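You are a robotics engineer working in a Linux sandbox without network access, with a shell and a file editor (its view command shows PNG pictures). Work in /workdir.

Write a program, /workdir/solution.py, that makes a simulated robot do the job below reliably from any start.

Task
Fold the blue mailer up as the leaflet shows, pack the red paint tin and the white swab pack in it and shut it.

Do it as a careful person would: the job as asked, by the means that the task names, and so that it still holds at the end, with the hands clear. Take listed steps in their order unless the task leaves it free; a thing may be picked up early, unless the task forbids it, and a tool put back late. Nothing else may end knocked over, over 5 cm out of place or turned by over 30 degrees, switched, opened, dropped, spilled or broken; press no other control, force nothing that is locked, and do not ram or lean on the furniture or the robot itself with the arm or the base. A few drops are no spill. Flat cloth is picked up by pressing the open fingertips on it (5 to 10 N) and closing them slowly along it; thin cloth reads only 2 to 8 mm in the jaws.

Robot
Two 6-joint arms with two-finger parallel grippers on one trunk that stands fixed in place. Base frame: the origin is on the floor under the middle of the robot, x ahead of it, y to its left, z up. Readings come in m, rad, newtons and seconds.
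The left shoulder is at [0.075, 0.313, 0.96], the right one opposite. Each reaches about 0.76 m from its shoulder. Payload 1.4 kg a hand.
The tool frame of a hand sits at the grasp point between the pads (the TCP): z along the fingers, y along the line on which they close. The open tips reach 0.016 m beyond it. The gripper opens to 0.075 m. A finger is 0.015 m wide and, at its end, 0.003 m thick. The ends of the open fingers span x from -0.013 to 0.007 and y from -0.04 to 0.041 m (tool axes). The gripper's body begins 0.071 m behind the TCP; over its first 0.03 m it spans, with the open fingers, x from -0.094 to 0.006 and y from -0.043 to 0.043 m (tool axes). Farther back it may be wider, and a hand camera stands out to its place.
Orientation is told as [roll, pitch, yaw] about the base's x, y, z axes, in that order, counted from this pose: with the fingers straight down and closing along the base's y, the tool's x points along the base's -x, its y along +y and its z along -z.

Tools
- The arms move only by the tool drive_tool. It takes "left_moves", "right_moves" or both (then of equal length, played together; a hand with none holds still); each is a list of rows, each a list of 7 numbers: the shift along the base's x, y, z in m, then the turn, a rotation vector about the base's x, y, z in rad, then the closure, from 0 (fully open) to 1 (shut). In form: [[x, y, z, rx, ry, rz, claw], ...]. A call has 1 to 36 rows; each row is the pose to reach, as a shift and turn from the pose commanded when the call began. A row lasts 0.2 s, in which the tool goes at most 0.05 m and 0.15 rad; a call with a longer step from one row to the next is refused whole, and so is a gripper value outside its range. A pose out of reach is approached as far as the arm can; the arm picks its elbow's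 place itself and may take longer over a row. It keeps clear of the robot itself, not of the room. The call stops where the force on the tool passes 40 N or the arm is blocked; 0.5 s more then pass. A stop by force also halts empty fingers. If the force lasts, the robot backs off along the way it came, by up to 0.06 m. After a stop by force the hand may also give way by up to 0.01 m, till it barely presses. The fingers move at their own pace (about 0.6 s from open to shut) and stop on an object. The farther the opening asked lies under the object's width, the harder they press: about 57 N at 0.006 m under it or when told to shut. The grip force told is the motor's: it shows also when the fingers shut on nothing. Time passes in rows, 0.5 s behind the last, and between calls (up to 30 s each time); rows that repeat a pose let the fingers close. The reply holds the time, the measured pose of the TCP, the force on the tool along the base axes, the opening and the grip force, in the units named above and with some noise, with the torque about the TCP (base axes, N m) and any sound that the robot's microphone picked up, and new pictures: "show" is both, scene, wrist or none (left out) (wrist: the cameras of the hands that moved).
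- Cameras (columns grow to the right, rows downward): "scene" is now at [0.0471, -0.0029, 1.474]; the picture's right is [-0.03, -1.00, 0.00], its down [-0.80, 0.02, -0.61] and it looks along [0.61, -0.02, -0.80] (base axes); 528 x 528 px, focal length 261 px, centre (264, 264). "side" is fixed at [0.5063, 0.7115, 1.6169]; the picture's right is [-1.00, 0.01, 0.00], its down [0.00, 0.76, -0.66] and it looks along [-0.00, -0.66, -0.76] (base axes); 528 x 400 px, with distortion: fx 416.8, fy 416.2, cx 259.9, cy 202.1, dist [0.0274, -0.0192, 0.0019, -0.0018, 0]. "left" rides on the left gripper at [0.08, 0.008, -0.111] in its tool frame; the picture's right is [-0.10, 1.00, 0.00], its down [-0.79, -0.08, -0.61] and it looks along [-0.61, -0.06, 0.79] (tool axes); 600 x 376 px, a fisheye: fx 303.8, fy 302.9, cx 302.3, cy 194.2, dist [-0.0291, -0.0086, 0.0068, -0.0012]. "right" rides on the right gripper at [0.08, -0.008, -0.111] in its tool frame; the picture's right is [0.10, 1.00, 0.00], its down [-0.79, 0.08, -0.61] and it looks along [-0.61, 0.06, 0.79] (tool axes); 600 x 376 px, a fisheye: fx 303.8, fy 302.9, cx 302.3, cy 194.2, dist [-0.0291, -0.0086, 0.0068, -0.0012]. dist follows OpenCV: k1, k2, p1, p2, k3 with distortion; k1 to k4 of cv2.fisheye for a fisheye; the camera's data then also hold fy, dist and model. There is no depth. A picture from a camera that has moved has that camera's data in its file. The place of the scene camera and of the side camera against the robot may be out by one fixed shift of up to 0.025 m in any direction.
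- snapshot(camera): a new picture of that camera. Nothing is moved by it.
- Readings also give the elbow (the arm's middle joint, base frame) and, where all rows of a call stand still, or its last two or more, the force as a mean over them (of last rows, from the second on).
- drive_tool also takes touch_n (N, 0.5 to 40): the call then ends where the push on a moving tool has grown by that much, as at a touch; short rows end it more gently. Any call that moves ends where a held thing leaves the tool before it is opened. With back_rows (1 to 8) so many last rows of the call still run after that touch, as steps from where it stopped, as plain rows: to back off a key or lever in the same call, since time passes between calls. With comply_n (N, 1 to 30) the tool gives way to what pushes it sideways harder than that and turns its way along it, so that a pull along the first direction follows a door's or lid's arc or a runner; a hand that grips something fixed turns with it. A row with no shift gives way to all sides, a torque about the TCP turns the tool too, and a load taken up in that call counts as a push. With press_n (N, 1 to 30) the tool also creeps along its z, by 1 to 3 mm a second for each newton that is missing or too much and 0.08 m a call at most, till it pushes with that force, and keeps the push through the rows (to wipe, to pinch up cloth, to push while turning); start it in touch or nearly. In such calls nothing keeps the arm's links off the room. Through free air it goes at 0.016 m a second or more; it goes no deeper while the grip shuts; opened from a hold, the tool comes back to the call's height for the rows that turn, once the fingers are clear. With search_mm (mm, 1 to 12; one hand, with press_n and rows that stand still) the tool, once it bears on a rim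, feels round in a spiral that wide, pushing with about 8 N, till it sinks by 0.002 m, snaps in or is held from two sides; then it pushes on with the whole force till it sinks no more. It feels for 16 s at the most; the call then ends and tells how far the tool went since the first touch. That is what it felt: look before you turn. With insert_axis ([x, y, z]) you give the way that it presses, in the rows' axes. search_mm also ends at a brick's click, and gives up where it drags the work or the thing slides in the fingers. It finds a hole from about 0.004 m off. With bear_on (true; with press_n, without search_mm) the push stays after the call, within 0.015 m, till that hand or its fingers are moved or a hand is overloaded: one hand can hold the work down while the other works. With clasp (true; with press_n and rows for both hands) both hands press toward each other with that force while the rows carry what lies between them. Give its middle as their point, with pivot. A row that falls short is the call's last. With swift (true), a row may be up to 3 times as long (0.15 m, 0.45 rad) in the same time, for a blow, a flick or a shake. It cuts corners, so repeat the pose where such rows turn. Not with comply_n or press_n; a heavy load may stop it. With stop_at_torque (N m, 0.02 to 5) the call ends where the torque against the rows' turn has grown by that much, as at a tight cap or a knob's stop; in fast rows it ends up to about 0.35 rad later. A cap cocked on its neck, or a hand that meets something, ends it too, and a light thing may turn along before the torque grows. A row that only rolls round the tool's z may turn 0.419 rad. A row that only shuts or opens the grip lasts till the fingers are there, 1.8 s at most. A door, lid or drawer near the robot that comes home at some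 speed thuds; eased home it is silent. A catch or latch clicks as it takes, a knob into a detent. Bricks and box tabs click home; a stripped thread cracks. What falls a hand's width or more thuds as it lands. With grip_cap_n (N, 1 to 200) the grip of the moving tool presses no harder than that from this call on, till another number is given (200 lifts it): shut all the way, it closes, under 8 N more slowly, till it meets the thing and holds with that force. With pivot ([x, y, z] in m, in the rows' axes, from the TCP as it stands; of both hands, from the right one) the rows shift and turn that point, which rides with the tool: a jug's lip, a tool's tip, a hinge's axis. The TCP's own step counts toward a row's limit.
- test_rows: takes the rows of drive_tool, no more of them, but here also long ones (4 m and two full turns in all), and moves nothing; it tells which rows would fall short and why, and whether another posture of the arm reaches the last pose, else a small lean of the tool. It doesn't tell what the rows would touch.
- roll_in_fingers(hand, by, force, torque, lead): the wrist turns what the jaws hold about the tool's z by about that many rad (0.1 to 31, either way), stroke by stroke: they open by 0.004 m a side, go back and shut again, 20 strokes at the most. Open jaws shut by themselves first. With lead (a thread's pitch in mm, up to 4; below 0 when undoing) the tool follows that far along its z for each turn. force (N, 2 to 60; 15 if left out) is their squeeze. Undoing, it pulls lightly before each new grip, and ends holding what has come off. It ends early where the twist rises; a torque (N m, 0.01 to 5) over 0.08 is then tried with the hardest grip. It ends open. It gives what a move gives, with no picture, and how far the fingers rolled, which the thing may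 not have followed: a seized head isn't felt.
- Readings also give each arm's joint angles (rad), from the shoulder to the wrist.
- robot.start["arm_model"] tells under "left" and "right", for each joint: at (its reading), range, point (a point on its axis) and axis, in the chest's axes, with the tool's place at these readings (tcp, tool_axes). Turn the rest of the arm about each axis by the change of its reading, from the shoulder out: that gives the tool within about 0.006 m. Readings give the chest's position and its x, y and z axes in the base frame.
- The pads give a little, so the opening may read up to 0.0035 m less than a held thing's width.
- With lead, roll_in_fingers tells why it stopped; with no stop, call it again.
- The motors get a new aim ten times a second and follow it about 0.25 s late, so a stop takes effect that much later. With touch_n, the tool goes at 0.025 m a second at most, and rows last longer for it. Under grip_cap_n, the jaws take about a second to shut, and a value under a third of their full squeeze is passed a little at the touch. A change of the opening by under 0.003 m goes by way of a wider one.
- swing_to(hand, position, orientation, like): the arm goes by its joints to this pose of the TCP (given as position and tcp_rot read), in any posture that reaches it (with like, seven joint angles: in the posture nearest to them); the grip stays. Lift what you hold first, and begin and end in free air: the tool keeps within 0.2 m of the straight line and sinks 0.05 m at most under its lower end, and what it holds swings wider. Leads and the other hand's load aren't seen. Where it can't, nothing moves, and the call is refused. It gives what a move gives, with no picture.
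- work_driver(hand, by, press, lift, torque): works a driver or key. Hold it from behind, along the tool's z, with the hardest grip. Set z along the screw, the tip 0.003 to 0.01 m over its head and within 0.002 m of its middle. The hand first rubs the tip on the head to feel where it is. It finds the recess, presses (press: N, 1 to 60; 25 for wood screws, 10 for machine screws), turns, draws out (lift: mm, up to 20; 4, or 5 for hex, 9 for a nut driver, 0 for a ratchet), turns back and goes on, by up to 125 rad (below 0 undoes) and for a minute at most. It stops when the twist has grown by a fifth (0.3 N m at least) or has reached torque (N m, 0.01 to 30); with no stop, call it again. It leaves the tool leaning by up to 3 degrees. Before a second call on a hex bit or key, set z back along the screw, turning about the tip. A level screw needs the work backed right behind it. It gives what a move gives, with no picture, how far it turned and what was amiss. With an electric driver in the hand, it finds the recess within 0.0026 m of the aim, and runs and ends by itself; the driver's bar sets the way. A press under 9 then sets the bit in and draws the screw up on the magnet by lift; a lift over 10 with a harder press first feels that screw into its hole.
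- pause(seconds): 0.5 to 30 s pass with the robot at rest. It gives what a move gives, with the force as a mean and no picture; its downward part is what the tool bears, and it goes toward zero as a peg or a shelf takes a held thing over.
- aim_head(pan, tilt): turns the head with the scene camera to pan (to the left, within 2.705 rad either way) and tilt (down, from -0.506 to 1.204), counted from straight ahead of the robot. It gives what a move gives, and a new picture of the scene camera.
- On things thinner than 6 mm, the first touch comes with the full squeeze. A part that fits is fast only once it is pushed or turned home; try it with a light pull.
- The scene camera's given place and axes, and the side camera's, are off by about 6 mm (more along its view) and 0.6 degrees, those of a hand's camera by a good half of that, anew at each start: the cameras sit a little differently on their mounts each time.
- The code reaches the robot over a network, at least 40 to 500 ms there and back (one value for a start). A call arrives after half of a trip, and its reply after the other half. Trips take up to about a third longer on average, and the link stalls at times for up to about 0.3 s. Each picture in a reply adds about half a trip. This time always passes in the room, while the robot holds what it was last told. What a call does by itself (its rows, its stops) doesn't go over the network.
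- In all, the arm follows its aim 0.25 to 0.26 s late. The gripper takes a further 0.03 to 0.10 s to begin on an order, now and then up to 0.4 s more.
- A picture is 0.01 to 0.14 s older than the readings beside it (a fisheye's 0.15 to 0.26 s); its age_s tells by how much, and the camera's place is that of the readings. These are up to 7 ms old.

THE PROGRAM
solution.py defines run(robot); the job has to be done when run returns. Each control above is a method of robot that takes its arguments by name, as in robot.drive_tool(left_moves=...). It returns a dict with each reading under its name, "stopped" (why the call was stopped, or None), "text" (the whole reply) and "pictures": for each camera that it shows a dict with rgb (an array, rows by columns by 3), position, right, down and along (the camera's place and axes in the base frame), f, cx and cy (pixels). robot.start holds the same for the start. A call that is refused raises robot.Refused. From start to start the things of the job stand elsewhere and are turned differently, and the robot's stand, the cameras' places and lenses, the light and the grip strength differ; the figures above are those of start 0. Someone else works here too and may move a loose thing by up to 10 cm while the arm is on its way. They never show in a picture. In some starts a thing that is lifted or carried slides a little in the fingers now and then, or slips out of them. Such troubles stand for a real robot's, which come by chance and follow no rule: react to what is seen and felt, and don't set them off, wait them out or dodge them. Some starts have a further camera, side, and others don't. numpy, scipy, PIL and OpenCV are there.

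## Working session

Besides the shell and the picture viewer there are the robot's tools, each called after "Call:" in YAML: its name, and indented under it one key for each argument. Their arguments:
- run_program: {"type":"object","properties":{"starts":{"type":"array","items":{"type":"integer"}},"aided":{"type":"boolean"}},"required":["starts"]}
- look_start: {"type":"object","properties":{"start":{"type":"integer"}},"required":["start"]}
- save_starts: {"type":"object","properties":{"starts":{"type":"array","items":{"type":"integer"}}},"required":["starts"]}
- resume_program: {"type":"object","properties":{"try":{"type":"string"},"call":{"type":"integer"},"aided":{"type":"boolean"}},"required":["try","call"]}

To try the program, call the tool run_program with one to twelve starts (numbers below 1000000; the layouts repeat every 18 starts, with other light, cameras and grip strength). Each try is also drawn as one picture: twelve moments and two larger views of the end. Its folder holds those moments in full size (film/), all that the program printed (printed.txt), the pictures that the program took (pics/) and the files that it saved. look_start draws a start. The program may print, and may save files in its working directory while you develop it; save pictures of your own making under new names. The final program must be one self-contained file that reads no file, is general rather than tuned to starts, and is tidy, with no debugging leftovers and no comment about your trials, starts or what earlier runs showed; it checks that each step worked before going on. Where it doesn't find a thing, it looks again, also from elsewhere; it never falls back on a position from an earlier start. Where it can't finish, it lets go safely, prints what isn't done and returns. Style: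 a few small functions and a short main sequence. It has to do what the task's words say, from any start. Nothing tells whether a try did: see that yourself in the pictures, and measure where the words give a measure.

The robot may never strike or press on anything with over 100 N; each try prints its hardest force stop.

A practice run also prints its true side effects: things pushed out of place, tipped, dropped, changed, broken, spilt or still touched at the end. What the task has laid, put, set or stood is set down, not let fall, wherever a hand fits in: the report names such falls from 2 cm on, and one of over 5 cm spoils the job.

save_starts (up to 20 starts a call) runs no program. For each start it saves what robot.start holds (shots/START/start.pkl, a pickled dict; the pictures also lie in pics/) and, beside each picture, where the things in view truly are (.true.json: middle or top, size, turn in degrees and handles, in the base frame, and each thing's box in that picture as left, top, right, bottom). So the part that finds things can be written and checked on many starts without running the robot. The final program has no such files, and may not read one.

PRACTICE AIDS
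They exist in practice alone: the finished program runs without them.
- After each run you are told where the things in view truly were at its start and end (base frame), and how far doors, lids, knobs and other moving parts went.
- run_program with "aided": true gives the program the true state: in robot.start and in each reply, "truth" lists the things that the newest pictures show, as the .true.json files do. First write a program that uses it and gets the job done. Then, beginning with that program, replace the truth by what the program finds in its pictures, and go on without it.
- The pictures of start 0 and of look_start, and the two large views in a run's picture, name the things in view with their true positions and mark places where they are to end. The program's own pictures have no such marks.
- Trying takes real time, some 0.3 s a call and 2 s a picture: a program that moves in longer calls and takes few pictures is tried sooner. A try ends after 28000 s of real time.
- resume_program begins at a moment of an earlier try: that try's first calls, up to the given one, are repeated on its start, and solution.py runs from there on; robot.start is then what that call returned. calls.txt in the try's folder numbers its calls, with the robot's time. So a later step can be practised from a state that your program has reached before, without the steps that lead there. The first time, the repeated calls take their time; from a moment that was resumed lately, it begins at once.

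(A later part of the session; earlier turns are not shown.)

```bash
cd /workdir; cat > solution.py <<'EOF'
import numpy as np
from scipy.spatial.transform import Rotation as Rot
R0=np.diag([-1.,1,-1])
def run(robot):
    print([a for a in dir(robot) if not a.startswith('_')])
    def sw(h,p,o):
        try:
            r=robot.swing_to(hand=h,position=p,orientation=o); print(r['text'])
        except robot.Refused as e: print('refused',e)
        r=robot.snapshot(camera=h); print(r['text'], r.keys())
    sw('left',[0.45,0.15,0.95],[0,-0.3,-0.3])
    sw('left',[0.62,0.12,1.0],[0,-0.8,-0.1])
    sw('left',[0.70,0.14,0.98],[0,-0.8,-0.1])
    sw('left',[0.70,0.06,0.98],[0,-0.8,-0.1])
    sw('left',[0.68,0.10,0.92],[0,-0.8,-0.1])
    sw('left',[0.48,0.2,0.86],[0,0.2,0.0])
    sw('left',[0.48,0.05,0.86],[0,0.2,0.0])
    sw('left',[0.62,0.15,0.86],[0,0.2,0.0])
    sw('left',[0.45,0.3,0.95],[0,0.0,0.0])
    sw('right',[0.50,-0.08,0.86],[0,0.2,0.3])
    print(robot.test_rows(right_moves=[[0,0,0,0,1.2,0,0]])['text'])
    r=robot.drive_tool(right_moves=[[0,0,0.02,0,0,0,1]]*4,show='both'); print(r['text'])
EOF
```

```text
(no output)
```

Call:
run_program:
  starts: [0]
  aided: true

```text
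start 0: the program ran to its end; ended at 10 s after 22 calls; force stops 0; side effects: none; picture: runs/002_start0/film.png
truly, at the start (base frame, m): blue mailer middle [0.447, 0.069, 0.741], turned -67.0 degrees; red paint tin middle [0.642, 0.345, 0.749], turned -39.0 degrees; blue mailer inside top [0.451, 0.071, 0.743], turned -67.0 degrees; white swab pack middle [0.668, -0.35, 0.75], turned 31.0 degrees; blue mailer left inner wall middle [0.367, 0.254, 0.741], turned to 0.0 degrees (shut 90.0, open 0.0); blue mailer left wall top middle [0.381, 0.222, 0.741], turned to 0.0 degrees (shut 90.0, open 0.0); blue mailer left outer wall middle [0.395, 0.189, 0.741], turned to -0.0 degrees (shut 90.0, open 0.0); blue mailer left back ear middle [0.482, 0.216, 0.741], turned to 0.0 degrees (shut 90.0, open 0.0); blue mailer right front ear middle [0.413, -0.078, 0.741], turned to -0.0 degrees (shut 90.0, open 0.0)
truly, at the end (base frame, m): blue mailer middle [0.447, 0.069, 0.741], turned -67.0 degrees; red paint tin middle [0.642, 0.345, 0.749], turned -39.0 degrees; blue mailer inside top [0.451, 0.071, 0.743], turned -67.0 degrees; white swab pack middle [0.668, -0.35, 0.75], turned 31.0 degrees; blue mailer left back ear middle [0.482, 0.216, 0.741], turned to 0.0 degrees (shut 90.0, open 0.0); blue mailer left inner wall middle [0.367, 0.254, 0.741], turned to 0.0 degrees (shut 90.0, open 0.0); blue mailer left wall top middle [0.381, 0.222, 0.741], turned to 0.0 degrees (shut 90.0, open 0.0); blue mailer left outer wall middle [0.395, 0.189, 0.741], turned to -0.0 degrees (shut 90.0, open 0.0); blue mailer left lid wing middle [0.57, 0.243, 0.741], turned to 0.0 degrees (shut 90.0, open 0.0); blue mailer left front ear middle [0.316, 0.144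, 0.741], turned to -0.0 degrees (shut 90.0, open 0.0); blue mailer back wall middle [0.531, 0.105, 0.741], turned to -0.0 degrees (shut 90.0, open 0.0); blue mailer lid middle [0.614, 0.141, 0.741], turned to -0.0 degrees (shut 90.0, open 0.0); blue mailer tuck flap middle [0.693, 0.176, 0.741], turned to -0.0 degrees (shut 90.0, open 0.0); blue mailer front wall middle [0.363, 0.033, 0.741], turned to 0.0 degrees (shut 90.0, open 0.0); blue mailer right back ear middle [0.578, -0.006, 0.741], turned to 0.0 degrees (shut 90.0, open 0.0); blue mailer right lid wing middle [0.658, 0.039, 0.741], turned to 0.0 degrees (shut 90.0, open 0.0)
truly, parts that move: blue mailer left inner wall turns from 90 (shut) to 0 (open) degrees: 0 at the start, 0 to 0 on the way, 0 at the end; blue mailer left wall top turns from 90 (shut) to 0 (open) degrees: 0 at the start, 0 to 0 on the way, 0 at the end; blue mailer left outer wall turns from 90 (shut) to 0 (open) degrees: -0 at the start, -0 to -0 on the way, -0 at the end; blue mailer left back ear turns from 90 (shut) to 0 (open) degrees: 0 at the start, 0 to 0 on the way, 0 at the end; blue mailer right front ear turns from 90 (shut) to 0 (open) degrees: -0 at the start, -0 to -0 on the way, -0 at the end; blue mailer back wall turns from 90 (shut) to 0 (open) degrees: -0 at the start, -0 to -0 on the way, -0 at the end; blue mailer left front ear turns from 90 (shut) to 0 (open) degrees: -0 at the start, -0 to -0 on the way, -0 at the end; blue mailer front wall turns from 90 (shut) to 0 (open) degrees: 0 at the start, 0 to 0 on the way, 0 at the end
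.0001, 0.0001, 0.9601]
chest axes: [[1.0, 0.0, 0.0], [0.0, 1.0, 0.0], [0.0, 0.0, 1.0]]
head pan, tilt: [-0.031, 0.92]
taken dict_keys(['stopped', 'text', 'taken', 'truth', 'pictures'])
refused it found no way there; nothing moved
taken dict_keys(['stopped', 'text', 'taken', 'truth', 'pictures'])
refused it found no way there; nothing moved
taken dict_keys(['stopped', 'text', 'taken', 'truth', 'pictures'])
refused it found no way there; nothing moved
taken dict_keys(['stopped', 'text', 'taken', 'truth', 'pictures'])
time: 7.5
left_position: [0.4524, 0.3012, 0.9477]
left_tcp_rot: [0.009, 0.002, 0.01]
left_contact_force: [6.4, -0.5, 2.9]
left_ft_torque: [0.04, 0.03, 0.04]
left_width: 0.075
left_finger_force: 0.0
left_joint angles: [0.0, 0.679, 0.0, 1.044, 1.422, 1.58, 0.009]
left_elbow: [0.246, 0.2999, 1.1661]
right_position: [0.2736, -0.4474, 0.9494]
right_tcp_rot: [-0.012, 0.012, -0.005]
right_contact_force: [-0.2, 0.5, 0.2]
right_ft_torque: [0.01, 0.02, -0.02]
right_width: 0.075
right_finger_force: 0.0
right_joint angles: [-0.513, 0.106, 0.0, 1.836, 1.203, 1.587, -0.508]
right_elbow: [0.1019, -0.3241, 1.222]
chest position: [-0.0002, 0.0001, 0.9601]
chest axes: [[1.0, 0.0001, 0.0], [-0.0001, 1.0, 0.0], [0.0, 0.0, 1.0]]
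head pan, tilt: [-0.031, 0.92]
taken dict_keys(['stopped', 'text', 'taken', 'truth', 'pictures'])
refused it found no way there; nothing moved
taken dict_keys(['stopped', 'text', 'taken', 'truth', 'pictures'])
right hand would fall short: row 1 (row 1: joint 4 at its end (1 is at the shoulder); short by 0.002 m and 0.768 rad; no clear posture reaches the last pose from here)
time: 9.5
left_position: [0.4504, 0.3008, 0.9462]
left_tcp_rot: [0.009, 0.012, 0.008]
left_contact_force: [4.5, -0.3, 0.7]
left_mean force: [3.7, -0.09, 0.83]
left_ft_torque: [0.02, 0.05, 0.02]
left_width: 0.075
left_finger_force: 0.0
left_joint angles: [0.0, 0.679, 0.0, 1.052, 1.422, 1.58, 0.009]
left_elbow: [0.246, 0.2999, 1.1661]
right_position: [0.2732, -0.4465, 0.9649]
right_tcp_rot: [-0.007, 0.021, -0.002]
right_contact_force: [0.0, 0.0, -0.7]
right_mean force: [-1.0, -0.04, -1.35]
right_ft_torque: [-0.03, -0.03, 0.02]
right_width: 0.0
right_finger_force: 39.6
right_joint angles: [-0.508, 0.106, 0.0, 1.777, 1.272, 1.588, -0.506]
right_elbow: [0.1018, -0.323, 1.2231]
right joints allow a turn about the tool's z of: [2.793, -1.571]
chest position: [-0.0001, 0.0001, 0.9601]
chest axes: [[1.0, 0.0, 0.0], [0.0, 1.0, 0.0], [0.0, 0.0, 1.0]]
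head pan, tilt: [-0.031, 0.92]
```

```bash
cd /workdir; ls runs/002_start0 runs/002_start0/pics runs/002_start0/film; head -c 1500 runs/002_start0/printed.txt; head -c 1500 runs/002_start0/calls.txt
```

```text
runs/002_start0:
calls.txt
film
film.png
pics
printed.txt
solution.py

runs/002_start0/film:
00_0s.png
01_0s.png
02_5s.png
03_5s.png
04_5s.png
05_5s.png
06_10s.png
07_10s.png
08_10s.png
09_10s.png
10_10s.png
11_10s.png

runs/002_start0/pics:
000_left.json
000_left.png
000_right.json
000_right.png
000_scene.json
000_scene.png
000_side.json
000_side.png
002_left.json
002_left.png
004_left.json
004_left.png
006_left.json
006_left.png
008_left.json
008_left.png
011_left.json
011_left.png
013_left.json
013_left.png
015_left.json
015_left.png
017_left.json
017_left.png
019_left.json
019_left.png
021_right.json
021_right.png
023_right.json
023_right.png
023_scene.json
023_scene.png
['Refused', 'start']
time: 1.5
left_position: [0.4482, 0.1489, 0.9518]
left_tcp_rot: [-0.005, -0.304, -0.305]
left_contact_force: [2.1, -0.1, 0.9]
left_ft_torque: [0.03, 0.01, -0.09]
left_width: 0.075
left_finger_force: 0.0
left_joint angles: [0.37, 0.449, 0.0, 1.377, 1.014, 1.585, 0.061]
left_elbow: [0.185, 0.2511, 1.1981]
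right_position: [0.2736, -0.4473, 0.9494]
right_tcp_rot: [-0.012, 0.012, -0.003]
right_contact_force: [0.2, -0.4, 0.0]
right_ft_torque: [0.01, 0.01, 0.0]
right_width: 0.075
right_finger_force: 0.1
right_joint angles: [-0.511, 0.106, 0.0, 1.836, 1.203, 1.587, -0.508]
right_elbow: [0.1019, -0.3241, 1.222]
chest position: [-0.0001, -0.0, 0.9601]
chest axes: [[1.0, -0.0001, 0.0], [0.0001, 1.0, 0.0001], [0.0, -0.0001, 1.0]]
head pan, tilt: [-0.031, 0.92]
taken dict_keys(['stopped', 'text', 'taken', 'truth', 'pictures'])
time: 2.9
left_position: [0.6166, 0.1177, 1.0045]
left_tcp_rot: [0.005, -0.801, -0.119]
left_contact_force: [-9.4, 3.8, -3.5]
left_ft_torque: [-0.05, -0.01, -0.04]
left_width: 0.075
left_finger_force: 0.1
left_joint angles: [0.353, 0.749, 0.0, 0.859, 0.749, 1.742, 0.164]
left_elbow: [0.2468, 0.231, 1.153]
right_position: [0.2735, -0.4475, 0.9494]
right_tcp_rot: [-0.012, 0.012, -0.005]
right_contact_force: [-0.3, -0.2, -0.4]
right_ft_torque: [-0.04, -0.01, 0.03]
right_width: 0.075
right_finger_force: 0.1
right_joint angles: [-0.513, 0.106, 0.0, 1.836, 1.203, 1.587, -0.508]
right_elbow: [0.1019, -0.3241, 1.222]
chest position: [-0.0001, 0.0001, 0.1 1.5 s swing_to
2 1.6 s snapshot
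3 2.9 s swing_to
4 3.0 s snapshot
5 3.3 s snapshot
6 3.6 s snapshot
7 5.1 s swing_to
8 5.2 s snapshot
9 5.5 s snapshot
10 5.8 s snapshot
11 6.1 s snapshot
12 7.5 s swing_to
13 7.6 s snapshot
14 7.9 s snapshot
15 8.1 s test_rows
16 9.5 s drive_tool
```

```bash
cd /workdir; python3 -c "
from PIL import Image
W=Image.new('RGB',(1200*1,752*2))
for i,n in enumerate(['004_left','011_left']):
    W.paste(Image.open(f'runs/002_start0/pics/{n}.png').rotate(180).resize((1200,752),Image.LANCZOS),(0,752*i))
W.save('pics/a.png')
"
```

```text
(no output)
```

View /workdir/pics/a.png

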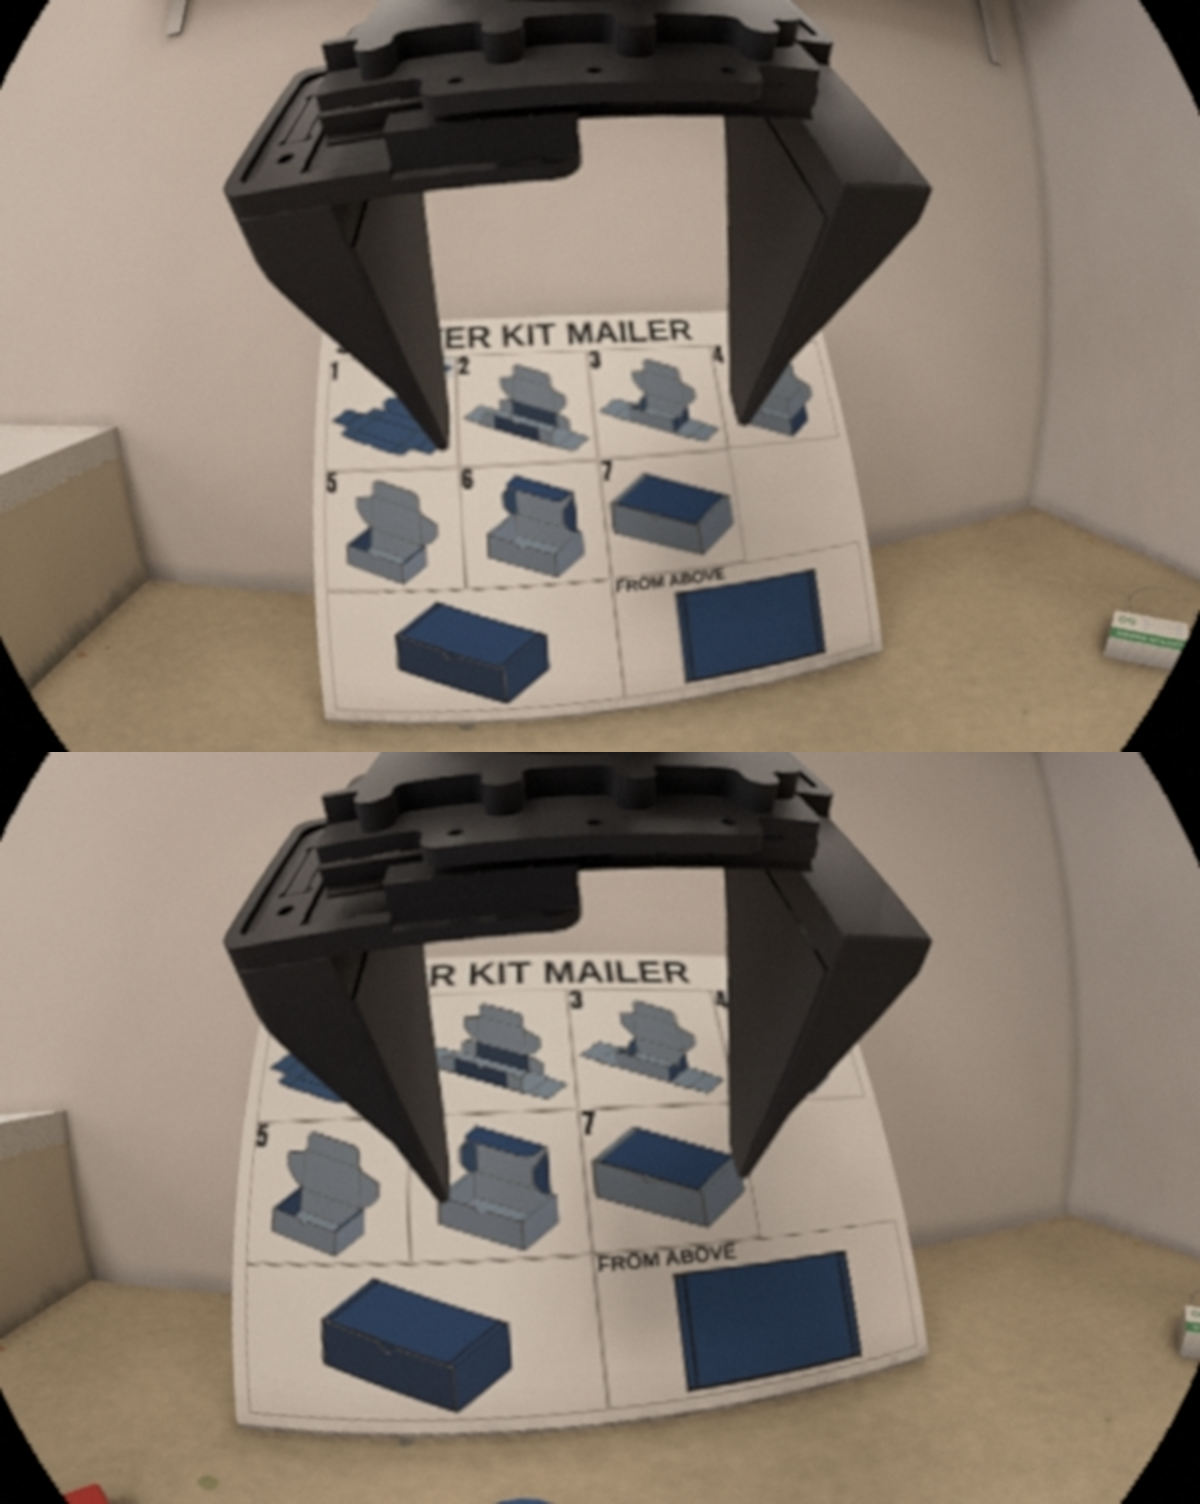

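```bash
cd /workdir; pip list 2>/dev/null | head -30; which gcc g++ cc; mkdir -p dev; cat > dev/cam.py <<'EOF'
import numpy as np, json, cv2
from PIL import Image
def load(p):
    c=json.load(open(p+'.json')); c={k:(np.array(v) if isinstance(v,list) else v) for k,v in c.items()}
    c['rgb']=np.array(Image.open(p+'.png').convert('RGB')); return c
def project(c,P):
    d=np.asarray(P,float)-c['position']
    x,y,z=d@c['right'],d@c['down'],d@c['along']
    m=c.get('model')
    if m=='fisheye':
        r=np.hypot(x,y)+1e-12; t=np.arctan2(r,z); k=c['dist']; t2=t*t
        s=t*(1+t2*(k[0]+t2*(k[1]+t2*(k[2]+t2*k[3]))))/r; a,b=x*s,y*s
    else:
        a,b=x/z,y/z
        if m=='radial':
            k=c['dist']; r2=a*a+b*b; g=1+k[0]*r2+k[1]*r2*r2+k[4]*r2**3
            a,b=a*g+2*k[2]*a*b+k[3]*(r2+2*a*a), b*g+k[2]*(r2+2*b*b)+2*k[3]*a*b
    return np.stack([c['cx']+c['f']*a,c['cy']+c.get('fy',c['f'])*b],-1)
def rectify(c,centre,yaw,ur=(-0.26,0.26),vr=(-0.15,0.32),res=0.0005,z=0.742):
    a=np.radians(yaw); U=np.array([np.cos(a),np.sin(a),0]); V=np.array([-np.sin(a),np.cos(a),0])
    u,v=np.meshgrid(np.arange(ur[0],ur[1],res),np.arange(vr[1],vr[0],-res))
    P=np.array([centre[0],centre[1],z])+u[...,None]*U+v[...,None]*V
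    q=project(c,P).astype(np.float32)
    return cv2.remap(c['rgb'],q[...,0],q[...,1],cv2.INTER_CUBIC)
EOF
python3 -c "
import sys; sys.path.insert(0,'dev')
from cam import *
import glob
acc=[]
for s in [0,1,2,5,13,14,16]:
    th={}
    for f in glob.glob(f'shots/{s}/pics/*.true.json'):
        for t in json.load(open(f))['things']: th[t['name']]=t
    m=th['blue mailer']
    acc.append(rectify(load(f'shots/{s}/pics/000_scene'),m['centre'],m['yaw']))
Image.fromarray(acc[3]).save('pics/a.png')
"
```

```text
which: no gcc in (/usr/local/sbin:/usr/local/bin:/usr/sbin:/usr/bin:/sbin:/bin)
which: no g++ in (/usr/local/sbin:/usr/local/bin:/usr/sbin:/usr/bin:/sbin:/bin)
which: no cc in (/usr/local/sbin:/usr/local/bin:/usr/sbin:/usr/bin:/sbin:/bin)
```

View /workdir/runs/002_start0/film.png

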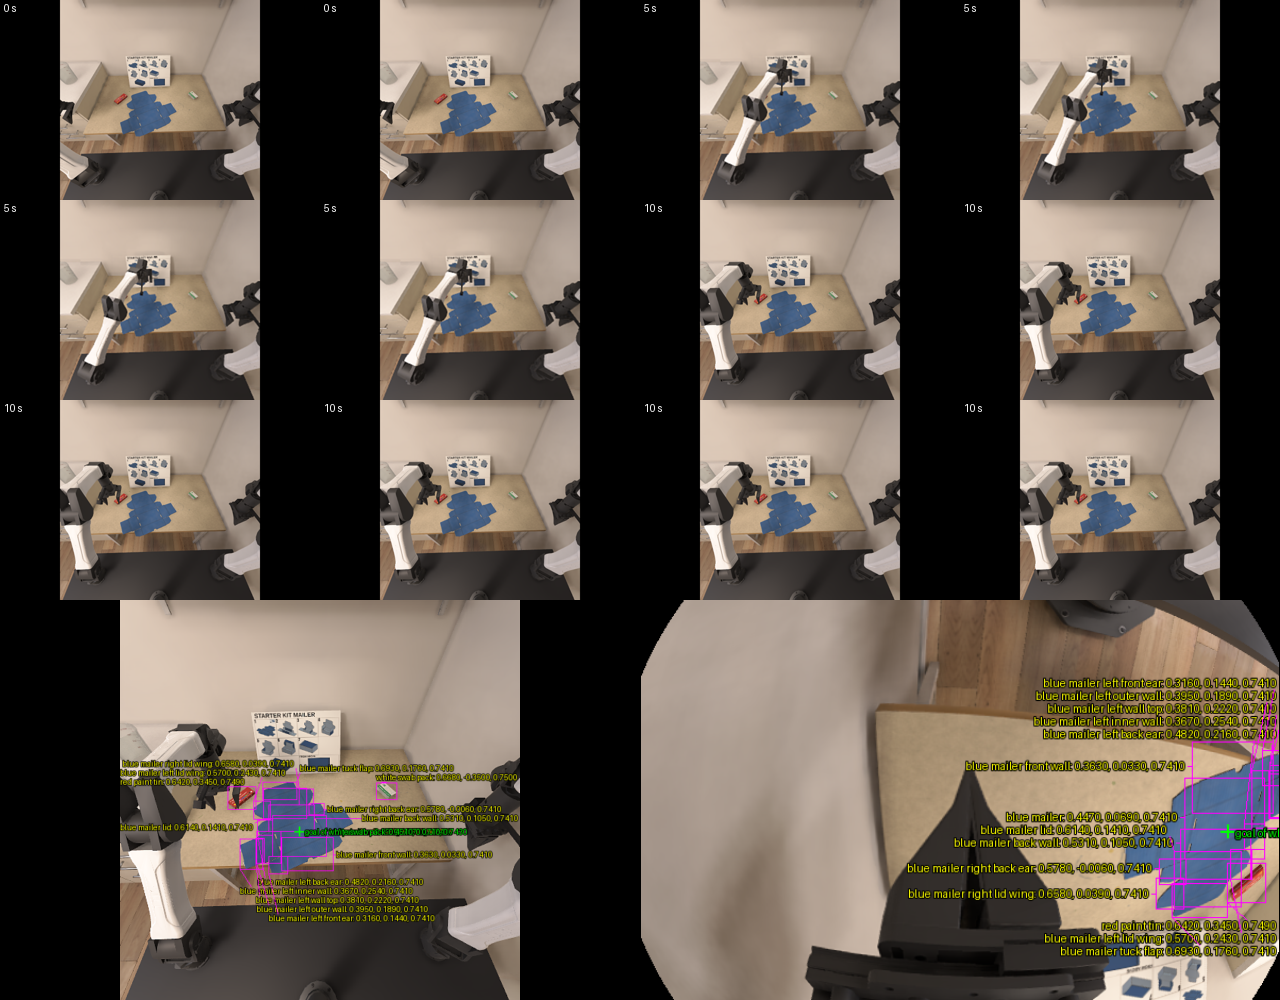

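```bash
cd /workdir; cat > dev/kin.py <<'EOF'
import numpy as np, pickle
from scipy.spatial.transform import Rotation as Rot
DOWN=np.diag([-1.,1,-1])
def rv(v): return Rot.from_rotvec(v).as_matrix()
def rpy2R(o): return Rot.from_euler('xyz',o).as_matrix()@DOWN
class Kin:
    def __init__(s,m,chest=(0,0,0.96)):
        k=[0,1,3,4,5,6]
        s.at=np.array(m['at'])[k]; s.rng=np.array(m['range'])[k]
        s.pt=np.array(m['point'])[k]+chest; s.ax=np.array(m['axis'])[k]; s.ax/=np.linalg.norm(s.ax,axis=1)[:,None]
        s.tcp=np.array(m['tcp'])+chest; s.R=Rot.from_matrix(np.array(m['tool_axes']).T).as_matrix()
    def fk(s,q):
        R=np.eye(3); t=np.zeros(3); pts=[]; axs=[]
        for a,p,d in zip(s.ax,s.pt,q-s.at):
            pts.append(R@p+t); axs.append(R@a)
            K=np.array([[0,-a[2],a[1]],[a[2],0,-a[0]],[-a[1],a[0],0]]); r=np.eye(3)+np.sin(d)*K+(1-np.cos(d))*K@K
            t=t+R@(p-r@p); R=R@r
        return R@s.tcp+t,R@s.R,np.array(pts),np.array(axs)
    def ik(s,p,R,q=None,n=60,clip=True):
        q=s.at.copy() if q is None else np.array(q,float)
        for i in range(n):
            t,Q,pts,axs=s.fk(q)
            e=np.r_[p-t,0.2*Rot.from_matrix(R@Q.T).as_rotvec()]
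            if np.linalg.norm(e)<1e-5: break
            J=np.vstack([np.cross(axs,t-pts).T,0.2*axs.T])
            d=np.linalg.solve(J.T@J+1e-5*np.eye(6),J.T@e); d*=min(1,0.4/np.abs(d).max())
            q=q+d
            if clip: q=np.clip(q,s.rng[:,0],s.rng[:,1])
        return q,np.linalg.norm(e)
    def margin(s,q): return np.minimum(q-s.rng[:,0],s.rng[:,1]-q)
def arms():
    d=pickle.load(open('/workdir/shots/0/start.pkl','rb'))
    return {h:Kin(d['arm_model'][h]) for h in ('left','right')}
EOF
python3 -c "
import sys; sys.path.insert(0,'dev')
from kin import *
np.set_printoptions(precision=3,suppress=True,linewidth=200)
K=arms()['left']
t,R,pts,axs=K.fk(np.array([0,0,np.pi/2,np.pi/2,np.pi/2,0])); print(t,R,pts,axs,sep='\n')
print('pitch range in the arm plane (deg), tool yaw 0; rows z, cols radius')
for yaw in (0,1.57):
  for z in (0.755,0.80,0.85,0.9):
    row=[]
    for r in (0.15,0.2,0.25,0.3,0.35,0.4,0.45,0.5,0.55,0.6,0.65):
        ok=[]
        for p in range(-90,60,5):
            R=rv([0,np.radians(p),0])@rv([0,0,yaw])@DOWN
            q,e=K.ik(np.array([0.06+r,0.3,z]),R,[0,0.9,1.2,0.8,1.57,yaw],n=25)
            if e<1e-3: ok.append(p)
        row.append(f'{r}:{min(ok)}..{max(ok)}' if ok else f'{r}:-')
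    print(yaw,z,row)
"
```

```text
[0.281 0.3   1.044]
[[-1. -0.  0.]
 [-0.  1.  0.]
 [-0.  0. -1.]]
[[0.06  0.3   0.919]
 [0.08  0.3   0.96 ]
 [0.08  0.3   1.224]
 [0.325 0.3   1.284]
 [0.364 0.3   1.21 ]
 [0.325 0.3   1.175]]
[[ 0.  0. -1.]
 [ 0.  1.  0.]
 [ 0.  1. -0.]
 [ 0.  1.  0.]
 [ 1.  0. -0.]
 [-0. -0.  1.]]
pitch range in the arm plane (deg), tool yaw 0; rows z, cols radius
0 0.755 ['0.15:-20..55', '0.2:-30..55', '0.25:-45..50', '0.3:-55..40', '0.35:-60..30', '0.4:-65..20', '0.45:-70..10', '0.5:-75..-5', '0.55:-85..-15', '0.6:-90..-30', '0.65:-90..-40']
0 0.8 ['0.15:-30..55', '0.2:-35..55', '0.25:-45..45', '0.3:-60..35', '0.35:-65..25', '0.4:-70..15', '0.45:-75..5', '0.5:-80..-5', '0.55:-85..-15', '0.6:-90..-30', '0.65:-90..-40']
0 0.85 ['0.15:-45..55', '0.2:-45..50', '0.25:-55..40', '0.3:-65..30', '0.35:-75..20', '0.4:-75..15', '0.45:-80..5', '0.5:-85..-10', '0.55:-90..-20', '0.6:-90..-30', '0.65:-90..-45']
0 0.9 ['0.15:-50..50', '0.2:-60..40', '0.25:-65..30', '0.3:-70..25', '0.35:-80..15', '0.4:-85..5', '0.45:-85..0', '0.5:-90..-10', '0.55:-90..-25', '0.6:-90..-35', '0.65:-90..-45']
1.57 0.755 ['0.15:-75..55', '0.2:-25..55', '0.25:-40..50', '0.3:-50..45', '0.35:-55..35', '0.4:-60..25', '0.45:-65..15', '0.5:-75..5', '0.55:-80..-5', '0.6:-90..-20', '0.65:-90..-30']
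1.57 0.8 ['0.15:-90..55', '0.2:-30..55', '0.25:-40..50', '0.3:-55..40', '0.35:-60..30', '0.4:-65..25', '0.45:-70..15', '0.5:-75..5', '0.55:-85..-5', '0.6:-90..-20', '0.65:-90..-30']
1.57 0.85 ['0.15:-90..55', '0.2:-40..50', '0.25:-45..40', '0.3:-55..35', '0.35:-65..25', '0.4:-70..20', '0.45:-75..10', '0.5:-80..0', '0.55:-85..-10', '0.6:-90..-20', '0.65:-90..-35']
1.57 0.9 ['0.15:-85..45', '0.2:-50..35', '0.25:-55..30', '0.3:-60..25', '0.35:-75..20', '0.4:-75..10', '0.45:-80..5', '0.5:-85..-5', '0.55:-90..-15', '0.6:-90..-25', '0.65:-90..-35']
```

```bash
cd /workdir; cat > solution.py <<'EOF'
import numpy as np, pickle
from scipy.spatial.transform import Rotation as Rot
DOWN=np.diag([-1.,1,-1])
def rv(v): return Rot.from_rotvec(v).as_matrix()
def rpy(R): return Rot.from_matrix(R@DOWN).as_euler('xyz').tolist()
def run(robot):
    log=[]
    def sw(h,p,R,cams):
        try:
            r=robot.swing_to(hand=h,position=list(p),orientation=rpy(R))
            r=robot.pause(seconds=0.5)
        except robot.Refused as e: print('refused',p); return
        for c in cams:
            s=robot.snapshot(camera=c); log.append((h,c,r,s['pictures'][c],s['truth']))
    for x,y in ((0.40,0.2),(0.42,0.05),(0.52,0.15),(0.62,0.2)):
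        sw('left',[x,y,0.86],rv([0,-0.1 if x<0.6 else -0.45,0])@DOWN,['left'])
    sw('left',[0.3,0.35,0.95],DOWN,[])
    for x,y in ((0.40,-0.08),(0.5,-0.03)):
        sw('right',[x,y,0.86],rv([0,-0.2,0])@DOWN,['right'])
    sw('right',[0.3,-0.35,0.95],DOWN,[])
    robot.aim_head(pan=0.3,tilt=0.75)
    for roll in (0,1.57,-1.57):
        R=rv([0,0,-0.9])@rv([0,-1.2,0])@rv([0,0,roll])@DOWN
        sw('left',[0.33,-0.03,1.22],R,['scene'])
    robot.drive_tool(left_moves=[[0,0,0,0,0,0,1]]*4)
    for roll in (-1.57,0,1.57):
        R=rv([0,0,-0.9])@rv([0,-1.2,0])@rv([0,0,roll])@DOWN
        sw('left',[0.33,-0.03,1.22],R,['scene'])
    pickle.dump(log,open('log.pkl','wb'))
EOF
```

```text
(no output)
```

Call:
run_program:
  starts: [0]
  aided: true

```text
start 0: the program ran to its end; ended at 41 s after 42 calls; force stops 0; side effects: none; picture: runs/003_start0/film.png
truly, at the start (base frame, m): blue mailer middle [0.447, 0.069, 0.741], turned -67.0 degrees; red paint tin middle [0.642, 0.345, 0.749], turned -39.0 degrees; blue mailer inside top [0.451, 0.071, 0.743], turned -67.0 degrees; white swab pack middle [0.668, -0.35, 0.75], turned 31.0 degrees; blue mailer left inner wall middle [0.367, 0.254, 0.741], turned to 0.0 degrees (shut 90.0, open 0.0); blue mailer left wall top middle [0.381, 0.222, 0.741], turned to 0.0 degrees (shut 90.0, open 0.0); blue mailer left outer wall middle [0.395, 0.189, 0.741], turned to -0.0 degrees (shut 90.0, open 0.0); blue mailer left back ear middle [0.482, 0.216, 0.741], turned to 0.0 degrees (shut 90.0, open 0.0); blue mailer right front ear middle [0.413, -0.078, 0.741], turned to -0.0 degrees (shut 90.0, open 0.0)
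truly, at the end (base frame, m): blue mailer middle [0.447, 0.069, 0.741], turned -67.0 degrees; red paint tin middle [0.642, 0.345, 0.749], turned -39.0 degrees; blue mailer inside top [0.451, 0.071, 0.743], turned -67.0 degrees; white swab pack middle [0.668, -0.35, 0.75], turned 31.0 degrees; blue mailer right front ear middle [0.413, -0.078, 0.741], turned to -0.0 degrees (shut 90.0, open 0.0); blue mailer right inner wall middle [0.528, -0.116, 0.741], turned to 0.0 degrees (shut 90.0, open 0.0); blue mailer right wall top middle [0.514, -0.084, 0.741], turned to 0.0 degrees (shut 90.0, open 0.0); blue mailer right outer wall middle [0.499, -0.051, 0.741], turned to -0.0 degrees (shut 90.0, open 0.0); blue mailer front wall middle [0.363, 0.033, 0.741], turned to 0.0 degrees (shut 90.0, open 0.0)
truly, parts that move: blue mailer left inner wall turns from 90 (shut) to 0 (open) degrees: 0 at the start, 0 to 0 on the way, 0 at the end; blue mailer left wall top turns from 90 (shut) to 0 (open) degrees: 0 at the start, 0 to 0 on the way, 0 at the end; blue mailer left outer wall turns from 90 (shut) to 0 (open) degrees: -0 at the start, -0 to -0 on the way, -0 at the end; blue mailer left back ear turns from 90 (shut) to 0 (open) degrees: 0 at the start, 0 to 0 on the way, 0 at the end; blue mailer right front ear turns from 90 (shut) to 0 (open) degrees: -0 at the start, -0 to -0 on the way, -0 at the end; blue mailer left front ear turns from 90 (shut) to 0 (open) degrees: -0 at the start, -0 to -0 on the way, -0 at the end; blue mailer back wall turns from 90 (shut) to 0 (open) degrees: -0 at the start, -0 to -0 on the way, -0 at the end; blue mailer front wall turns from 90 (shut) to 0 (open) degrees: 0 at the start, 0 to 0 on the way, 0 at the end
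```

```bash
cd /workdir; ls runs/003*/ runs/003*/pics | head -80 | tr '\n' ' '
```

```text
runs/003_start0/: calls.txt film film.png log.pkl pics printed.txt solution.py  runs/003_start0/pics: 000_left.json 000_left.png 000_right.json 000_right.png 000_scene.json 000_scene.png 000_side.json 000_side.png 003_left.json 003_left.png 007_left.json 007_left.png 010_left.json 010_left.png 013_left.json 013_left.png 019_right.json 019_right.png 023_right.json 023_right.png 026_scene.json 026_scene.png 029_scene.json 029_scene.png 032_scene.json 032_scene.png 035_scene.json 035_scene.png 039_scene.json 039_scene.png 042_scene.json 042_scene.png 045_scene.json 045_scene.png 
```

```bash
cd /workdir; python3 -c "
import sys; sys.path.insert(0,'dev')
from cam import *
from kin import *
log=pickle.load(open('runs/003_start0/log.pkl','rb'))
ims=[]
for h,c,r,p,t in log:
    if c!='scene': continue
    P=np.array(r[h+'_position']); R=rpy2R(r[h+'_tcp_rot'])
    d=R.T@(p['position']-P); print(d.round(3),r[h+'_width'])
    ax=1 if abs(d[0])>abs(d[1]) else 0
    a,z=np.meshgrid(np.arange(-0.12,0.12,0.0005),np.arange(-0.2,0.04,0.0005))
    Q=P+a[...,None]*R[:,ax]+z[...,None]*R[:,2]
    q=project(p,Q).astype(np.float32)
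    im=cv2.remap(p['rgb'],q[...,0],q[...,1],cv2.INTER_CUBIC); im=(255*(im/255.)**0.6).astype(np.uint8)
    for k in range(0,480,40):
        im[k,::4]=(255,0,0); im[::4,k]=(255,0,0)
    im[400,:,1]=255; im[:,240,1]=255
    cv2.putText(im,'xy'[ax],(10,20),0,0.7,(0,0,255),2)
    ims.append(im)
ims=ims[-6:]
Image.fromarray(np.vstack([np.hstack(ims[:3]),np.hstack(ims[3:6])])).save('pics/a.png')
"
```

```text
[-0.174 -0.178 -0.311] 0.075
[ 0.175 -0.171 -0.308] 0.075
[-0.181  0.17  -0.307] 0.075
[-0.18   0.171 -0.306] 0.0
[-0.177 -0.176 -0.3  ] 0.0
[ 0.175 -0.173 -0.306] 0.0
```

View /workdir/pics/a.png

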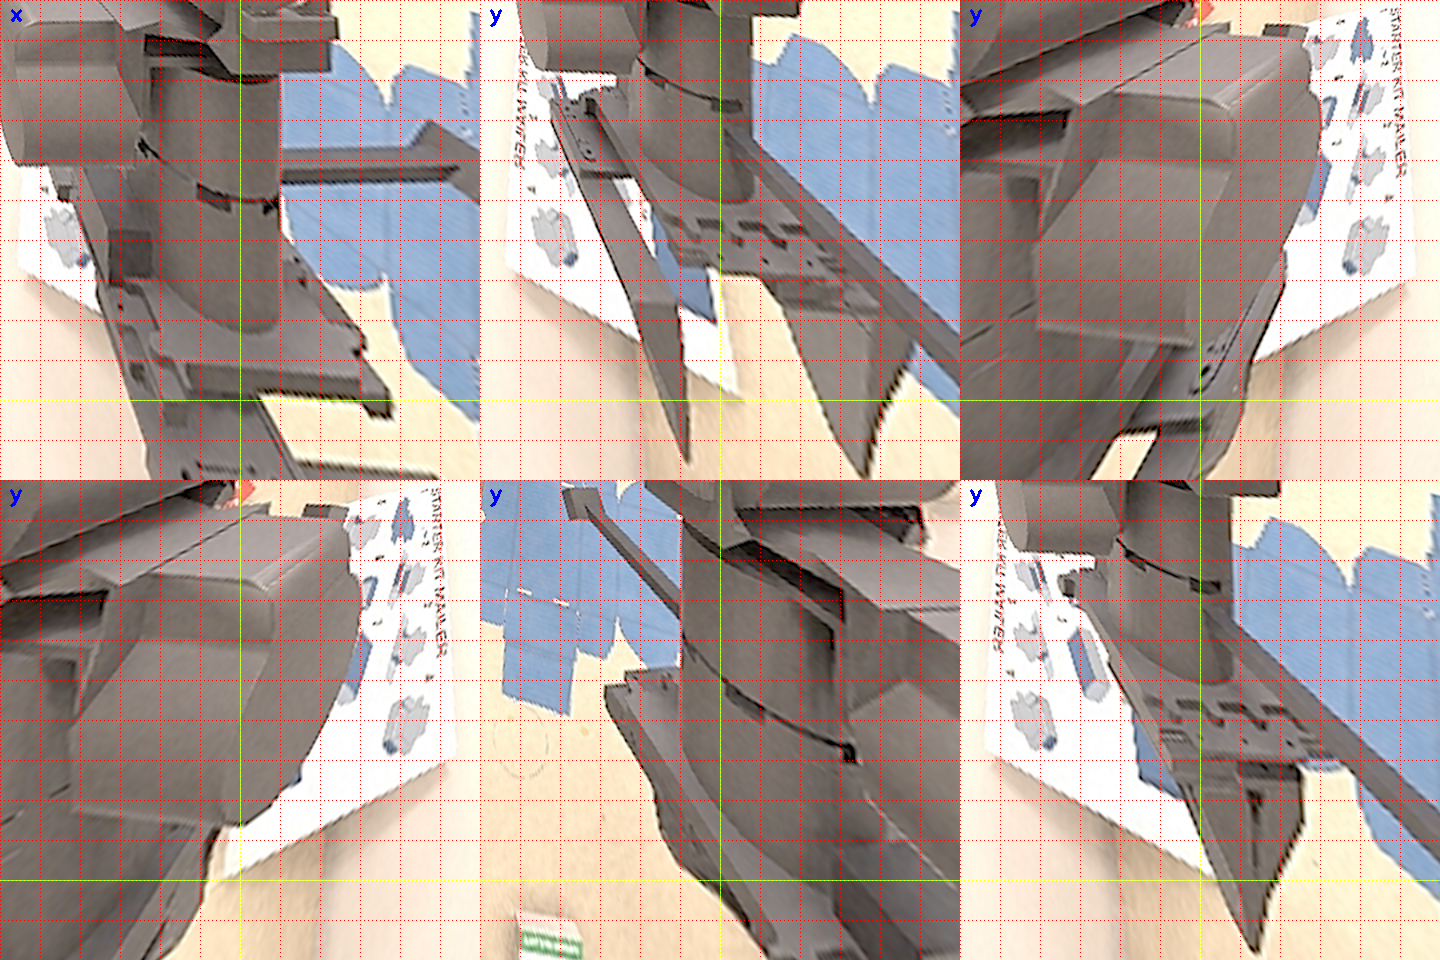

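```bash
cd /workdir; cat > solution.py <<'EOF'
import numpy as np, pickle
from scipy.spatial.transform import Rotation as Rot
DOWN=np.diag([-1.,1,-1])
def rv(v): return Rot.from_rotvec(v).as_matrix()
def rpy(R): return Rot.from_matrix(R@DOWN).as_euler('xyz').tolist()
def run(robot):
    log=[]
    def sw(h,p,R,cams):
        try:
            r=robot.swing_to(hand=h,position=list(p),orientation=rpy(R))
        except robot.Refused as e: print('refused',p); return
        for c in cams:
            s=robot.snapshot(camera=c); log.append((h,c,r,s['pictures'][c],s['truth']))
    robot.aim_head(pan=0.0,tilt=0.6)
    cam=np.array([0.047,0,1.474]); P=np.array([0.33,-0.06,1.27])
    d=cam-(P+[0,0.04,0]); d/=np.linalg.norm(d); z=np.array([0,-1.,0]); z-=d*(z@d); z/=np.linalg.norm(z)
    def fr(x): return np.column_stack([x,np.cross(z,x),z])
    e=np.cross(d,z)
    for x in (d,-d,e,-e): sw('left',P,fr(x),['scene'])
    robot.drive_tool(left_moves=[[0,0,0,0,0,0,1]]*4)
    for x in (d,-d): sw('left',P,fr(x),['scene'])
    pickle.dump(log,open('log.pkl','wb'))
EOF
python3 -c "
import sys; sys.path.insert(0,'dev')
from cam import *
from kin import *
log=pickle.load(open('runs/003_start0/log.pkl','rb'))
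ims=[rectify(p,[0.447,0.069],-66.6,res=0.00075) for h,c,r,p,t in log if c!='scene']
print(len(ims))
Image.fromarray(np.vstack([np.hstack(ims[:2]),np.hstack([ims[2],ims[-1]])])).save('pics/b.png')
"
```

```text
6
```

Call:
run_program:
  starts: [13]
  aided: true

```text
start 13: the program ran to its end; ended at 10 s after 11 calls; force stops 0; side effects: none; picture: runs/004_start13/film.png
truly, at the start (base frame, m): blue mailer middle [0.439, -0.055, 0.741], turned -84.0 degrees; red paint tin middle [0.586, 0.311, 0.749], turned -91.0 degrees; blue mailer inside top [0.443, -0.055, 0.743], turned -84.0 degrees; white swab pack middle [0.619, -0.37, 0.75], turned -122.0 degrees; blue mailer right inner wall middle [0.459, -0.256, 0.741], turned to 0.0 degrees (shut 90.0, open 0.0); blue mailer left inner wall middle [0.418, 0.146, 0.741], turned to 0.0 degrees (shut 90.0, open 0.0); blue mailer right front ear middle [0.361, -0.185, 0.741], turned to -0.0 degrees (shut 90.0, open 0.0); blue mailer right wall top middle [0.455, -0.221, 0.741], turned to 0.0 degrees (shut 90.0, open 0.0); blue mailer left wall top middle [0.422, 0.111, 0.741], turned to 0.0 degrees (shut 90.0, open 0.0); measuring jug middle [0.67, 0.65, 0.982], turned 100.0 degrees
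truly, at the end (base frame, m): blue mailer middle [0.439, -0.055, 0.741], turned -84.0 degrees; red paint tin middle [0.586, 0.311, 0.749], turned -91.0 degrees; blue mailer inside top [0.443, -0.055, 0.743], turned -84.0 degrees; white swab pack middle [0.619, -0.37, 0.75], turned -122.0 degrees; blue mailer right inner wall middle [0.459, -0.256, 0.741], turned to 0.0 degrees (shut 90.0, open 0.0); blue mailer right front ear middle [0.361, -0.185, 0.741], turned to -0.0 degrees (shut 90.0, open 0.0); blue mailer right wall top middle [0.455, -0.221, 0.741], turned to 0.0 degrees (shut 90.0, open 0.0)
truly, parts that move: blue mailer right inner wall turns from 90 (shut) to 0 (open) degrees: 0 at the start, 0 to 0 on the way, 0 at the end; blue mailer left inner wall turns from 90 (shut) to 0 (open) degrees: 0 at the start, 0 to 0 on the way, 0 at the end; blue mailer right front ear turns from 90 (shut) to 0 (open) degrees: -0 at the start, -0 to -0 on the way, -0 at the end; blue mailer right wall top turns from 90 (shut) to 0 (open) degrees: 0 at the start, 0 to 0 on the way, 0 at the end; blue mailer left wall top turns from 90 (shut) to 0 (open) degrees: 0 at the start, 0 to 0 on the way, 0 at the end
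refused [ 0.33 -0.06  1.27]
refused [ 0.33 -0.06  1.27]
refused [ 0.33 -0.06  1.27]
```

View /workdir/pics/b.png

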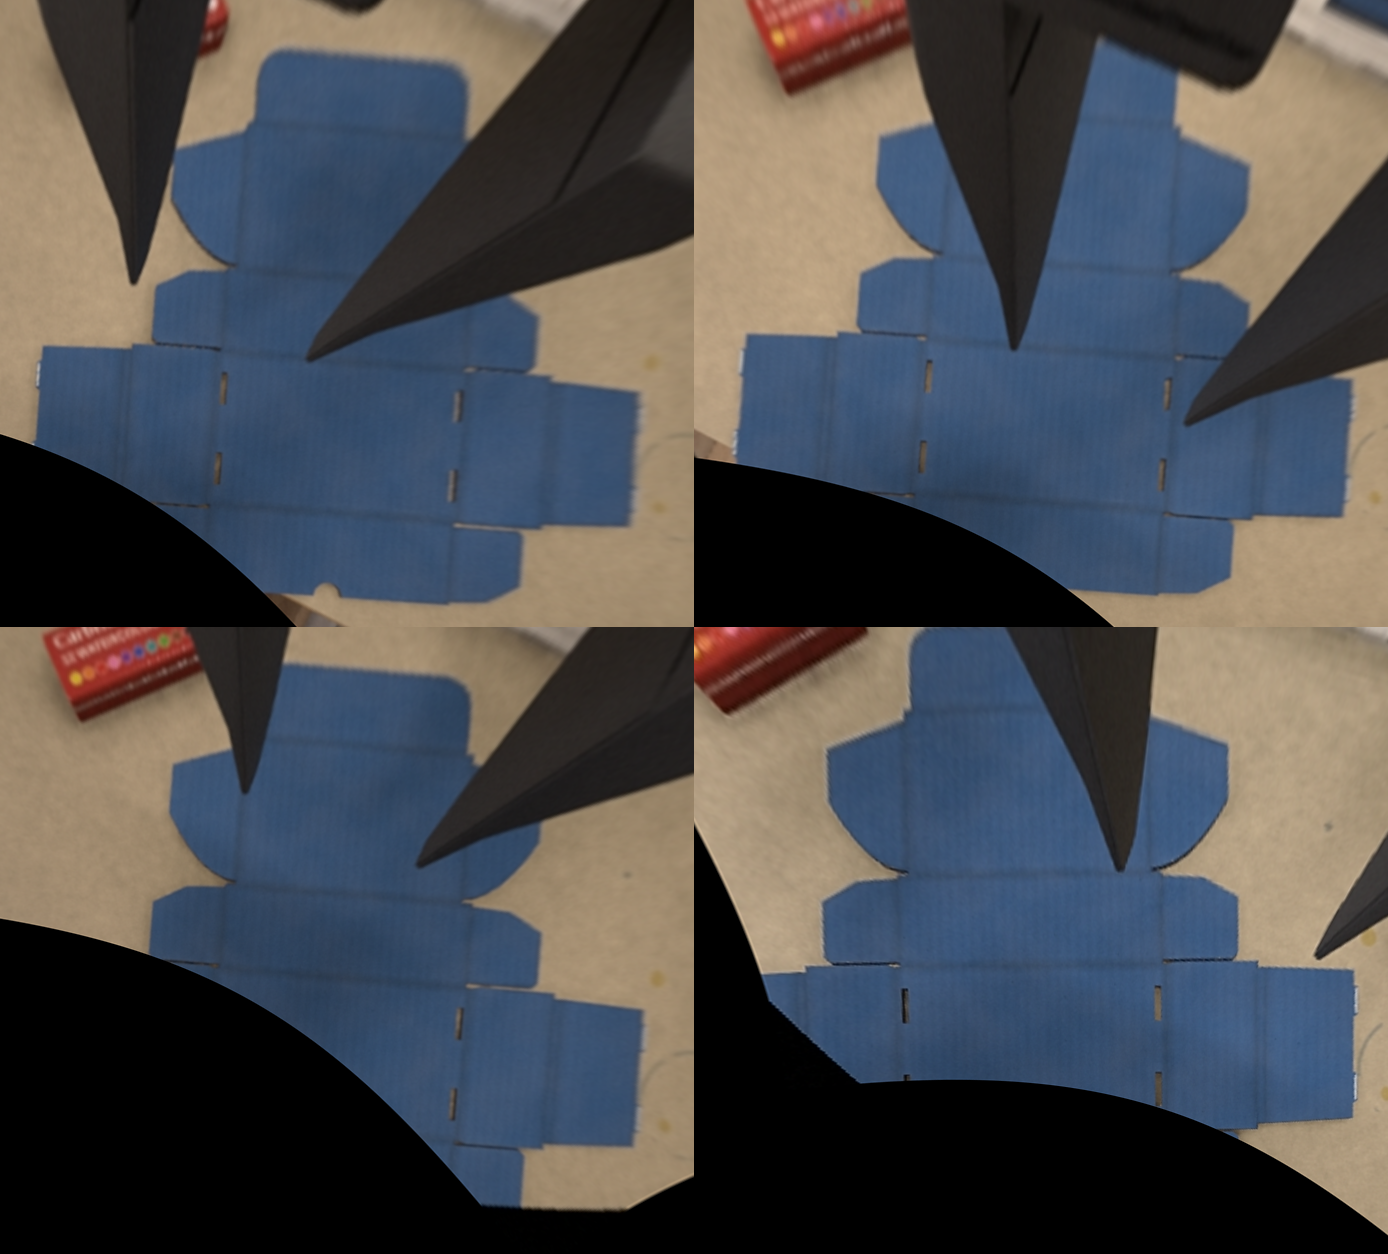

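```bash
cd /workdir; python3 -c "
import sys; sys.path.insert(0,'dev')
from cam import *
from kin import *
log=pickle.load(open('runs/004_start13/log.pkl','rb'))
ims=[]
for h,c,r,p,t in log:
    if c!='scene': continue
    P=np.array(r[h+'_position']); R=rpy2R(r[h+'_tcp_rot'])
    d=R.T@(p['position']-P); print(d.round(3),r[h+'_width'])
    ax=1 if abs(d[0])>abs(d[1]) else 0
    a,z=np.meshgrid(np.arange(-0.12,0.12,0.0005),np.arange(-0.24,0.04,0.0005))
    Q=P+a[...,None]*R[:,ax]+z[...,None]*R[:,2]
    q=project(p,Q).astype(np.float32)
    im=cv2.remap(p['rgb'],q[...,0],q[...,1],cv2.INTER_CUBIC); im=(255*(im/255.)**0.6).astype(np.uint8)
    for k in range(0,560,40):
        im[k,::4]=(255,0,0); im[::4,k%480]=(255,0,0)
    im[480,:,1]=255; im[:,240,1]=255
    cv2.putText(im,'xy'[ax],(10,20),0,0.7,(0,0,255),2)
    ims.append(im)
Image.fromarray(np.hstack(ims)).save('pics/a.png')
"
```

```text
[-0.36   0.034 -0.045] 0.0751
[-0.041 -0.351 -0.039] 0.0751
[-0.357  0.036 -0.042] 0.0
```

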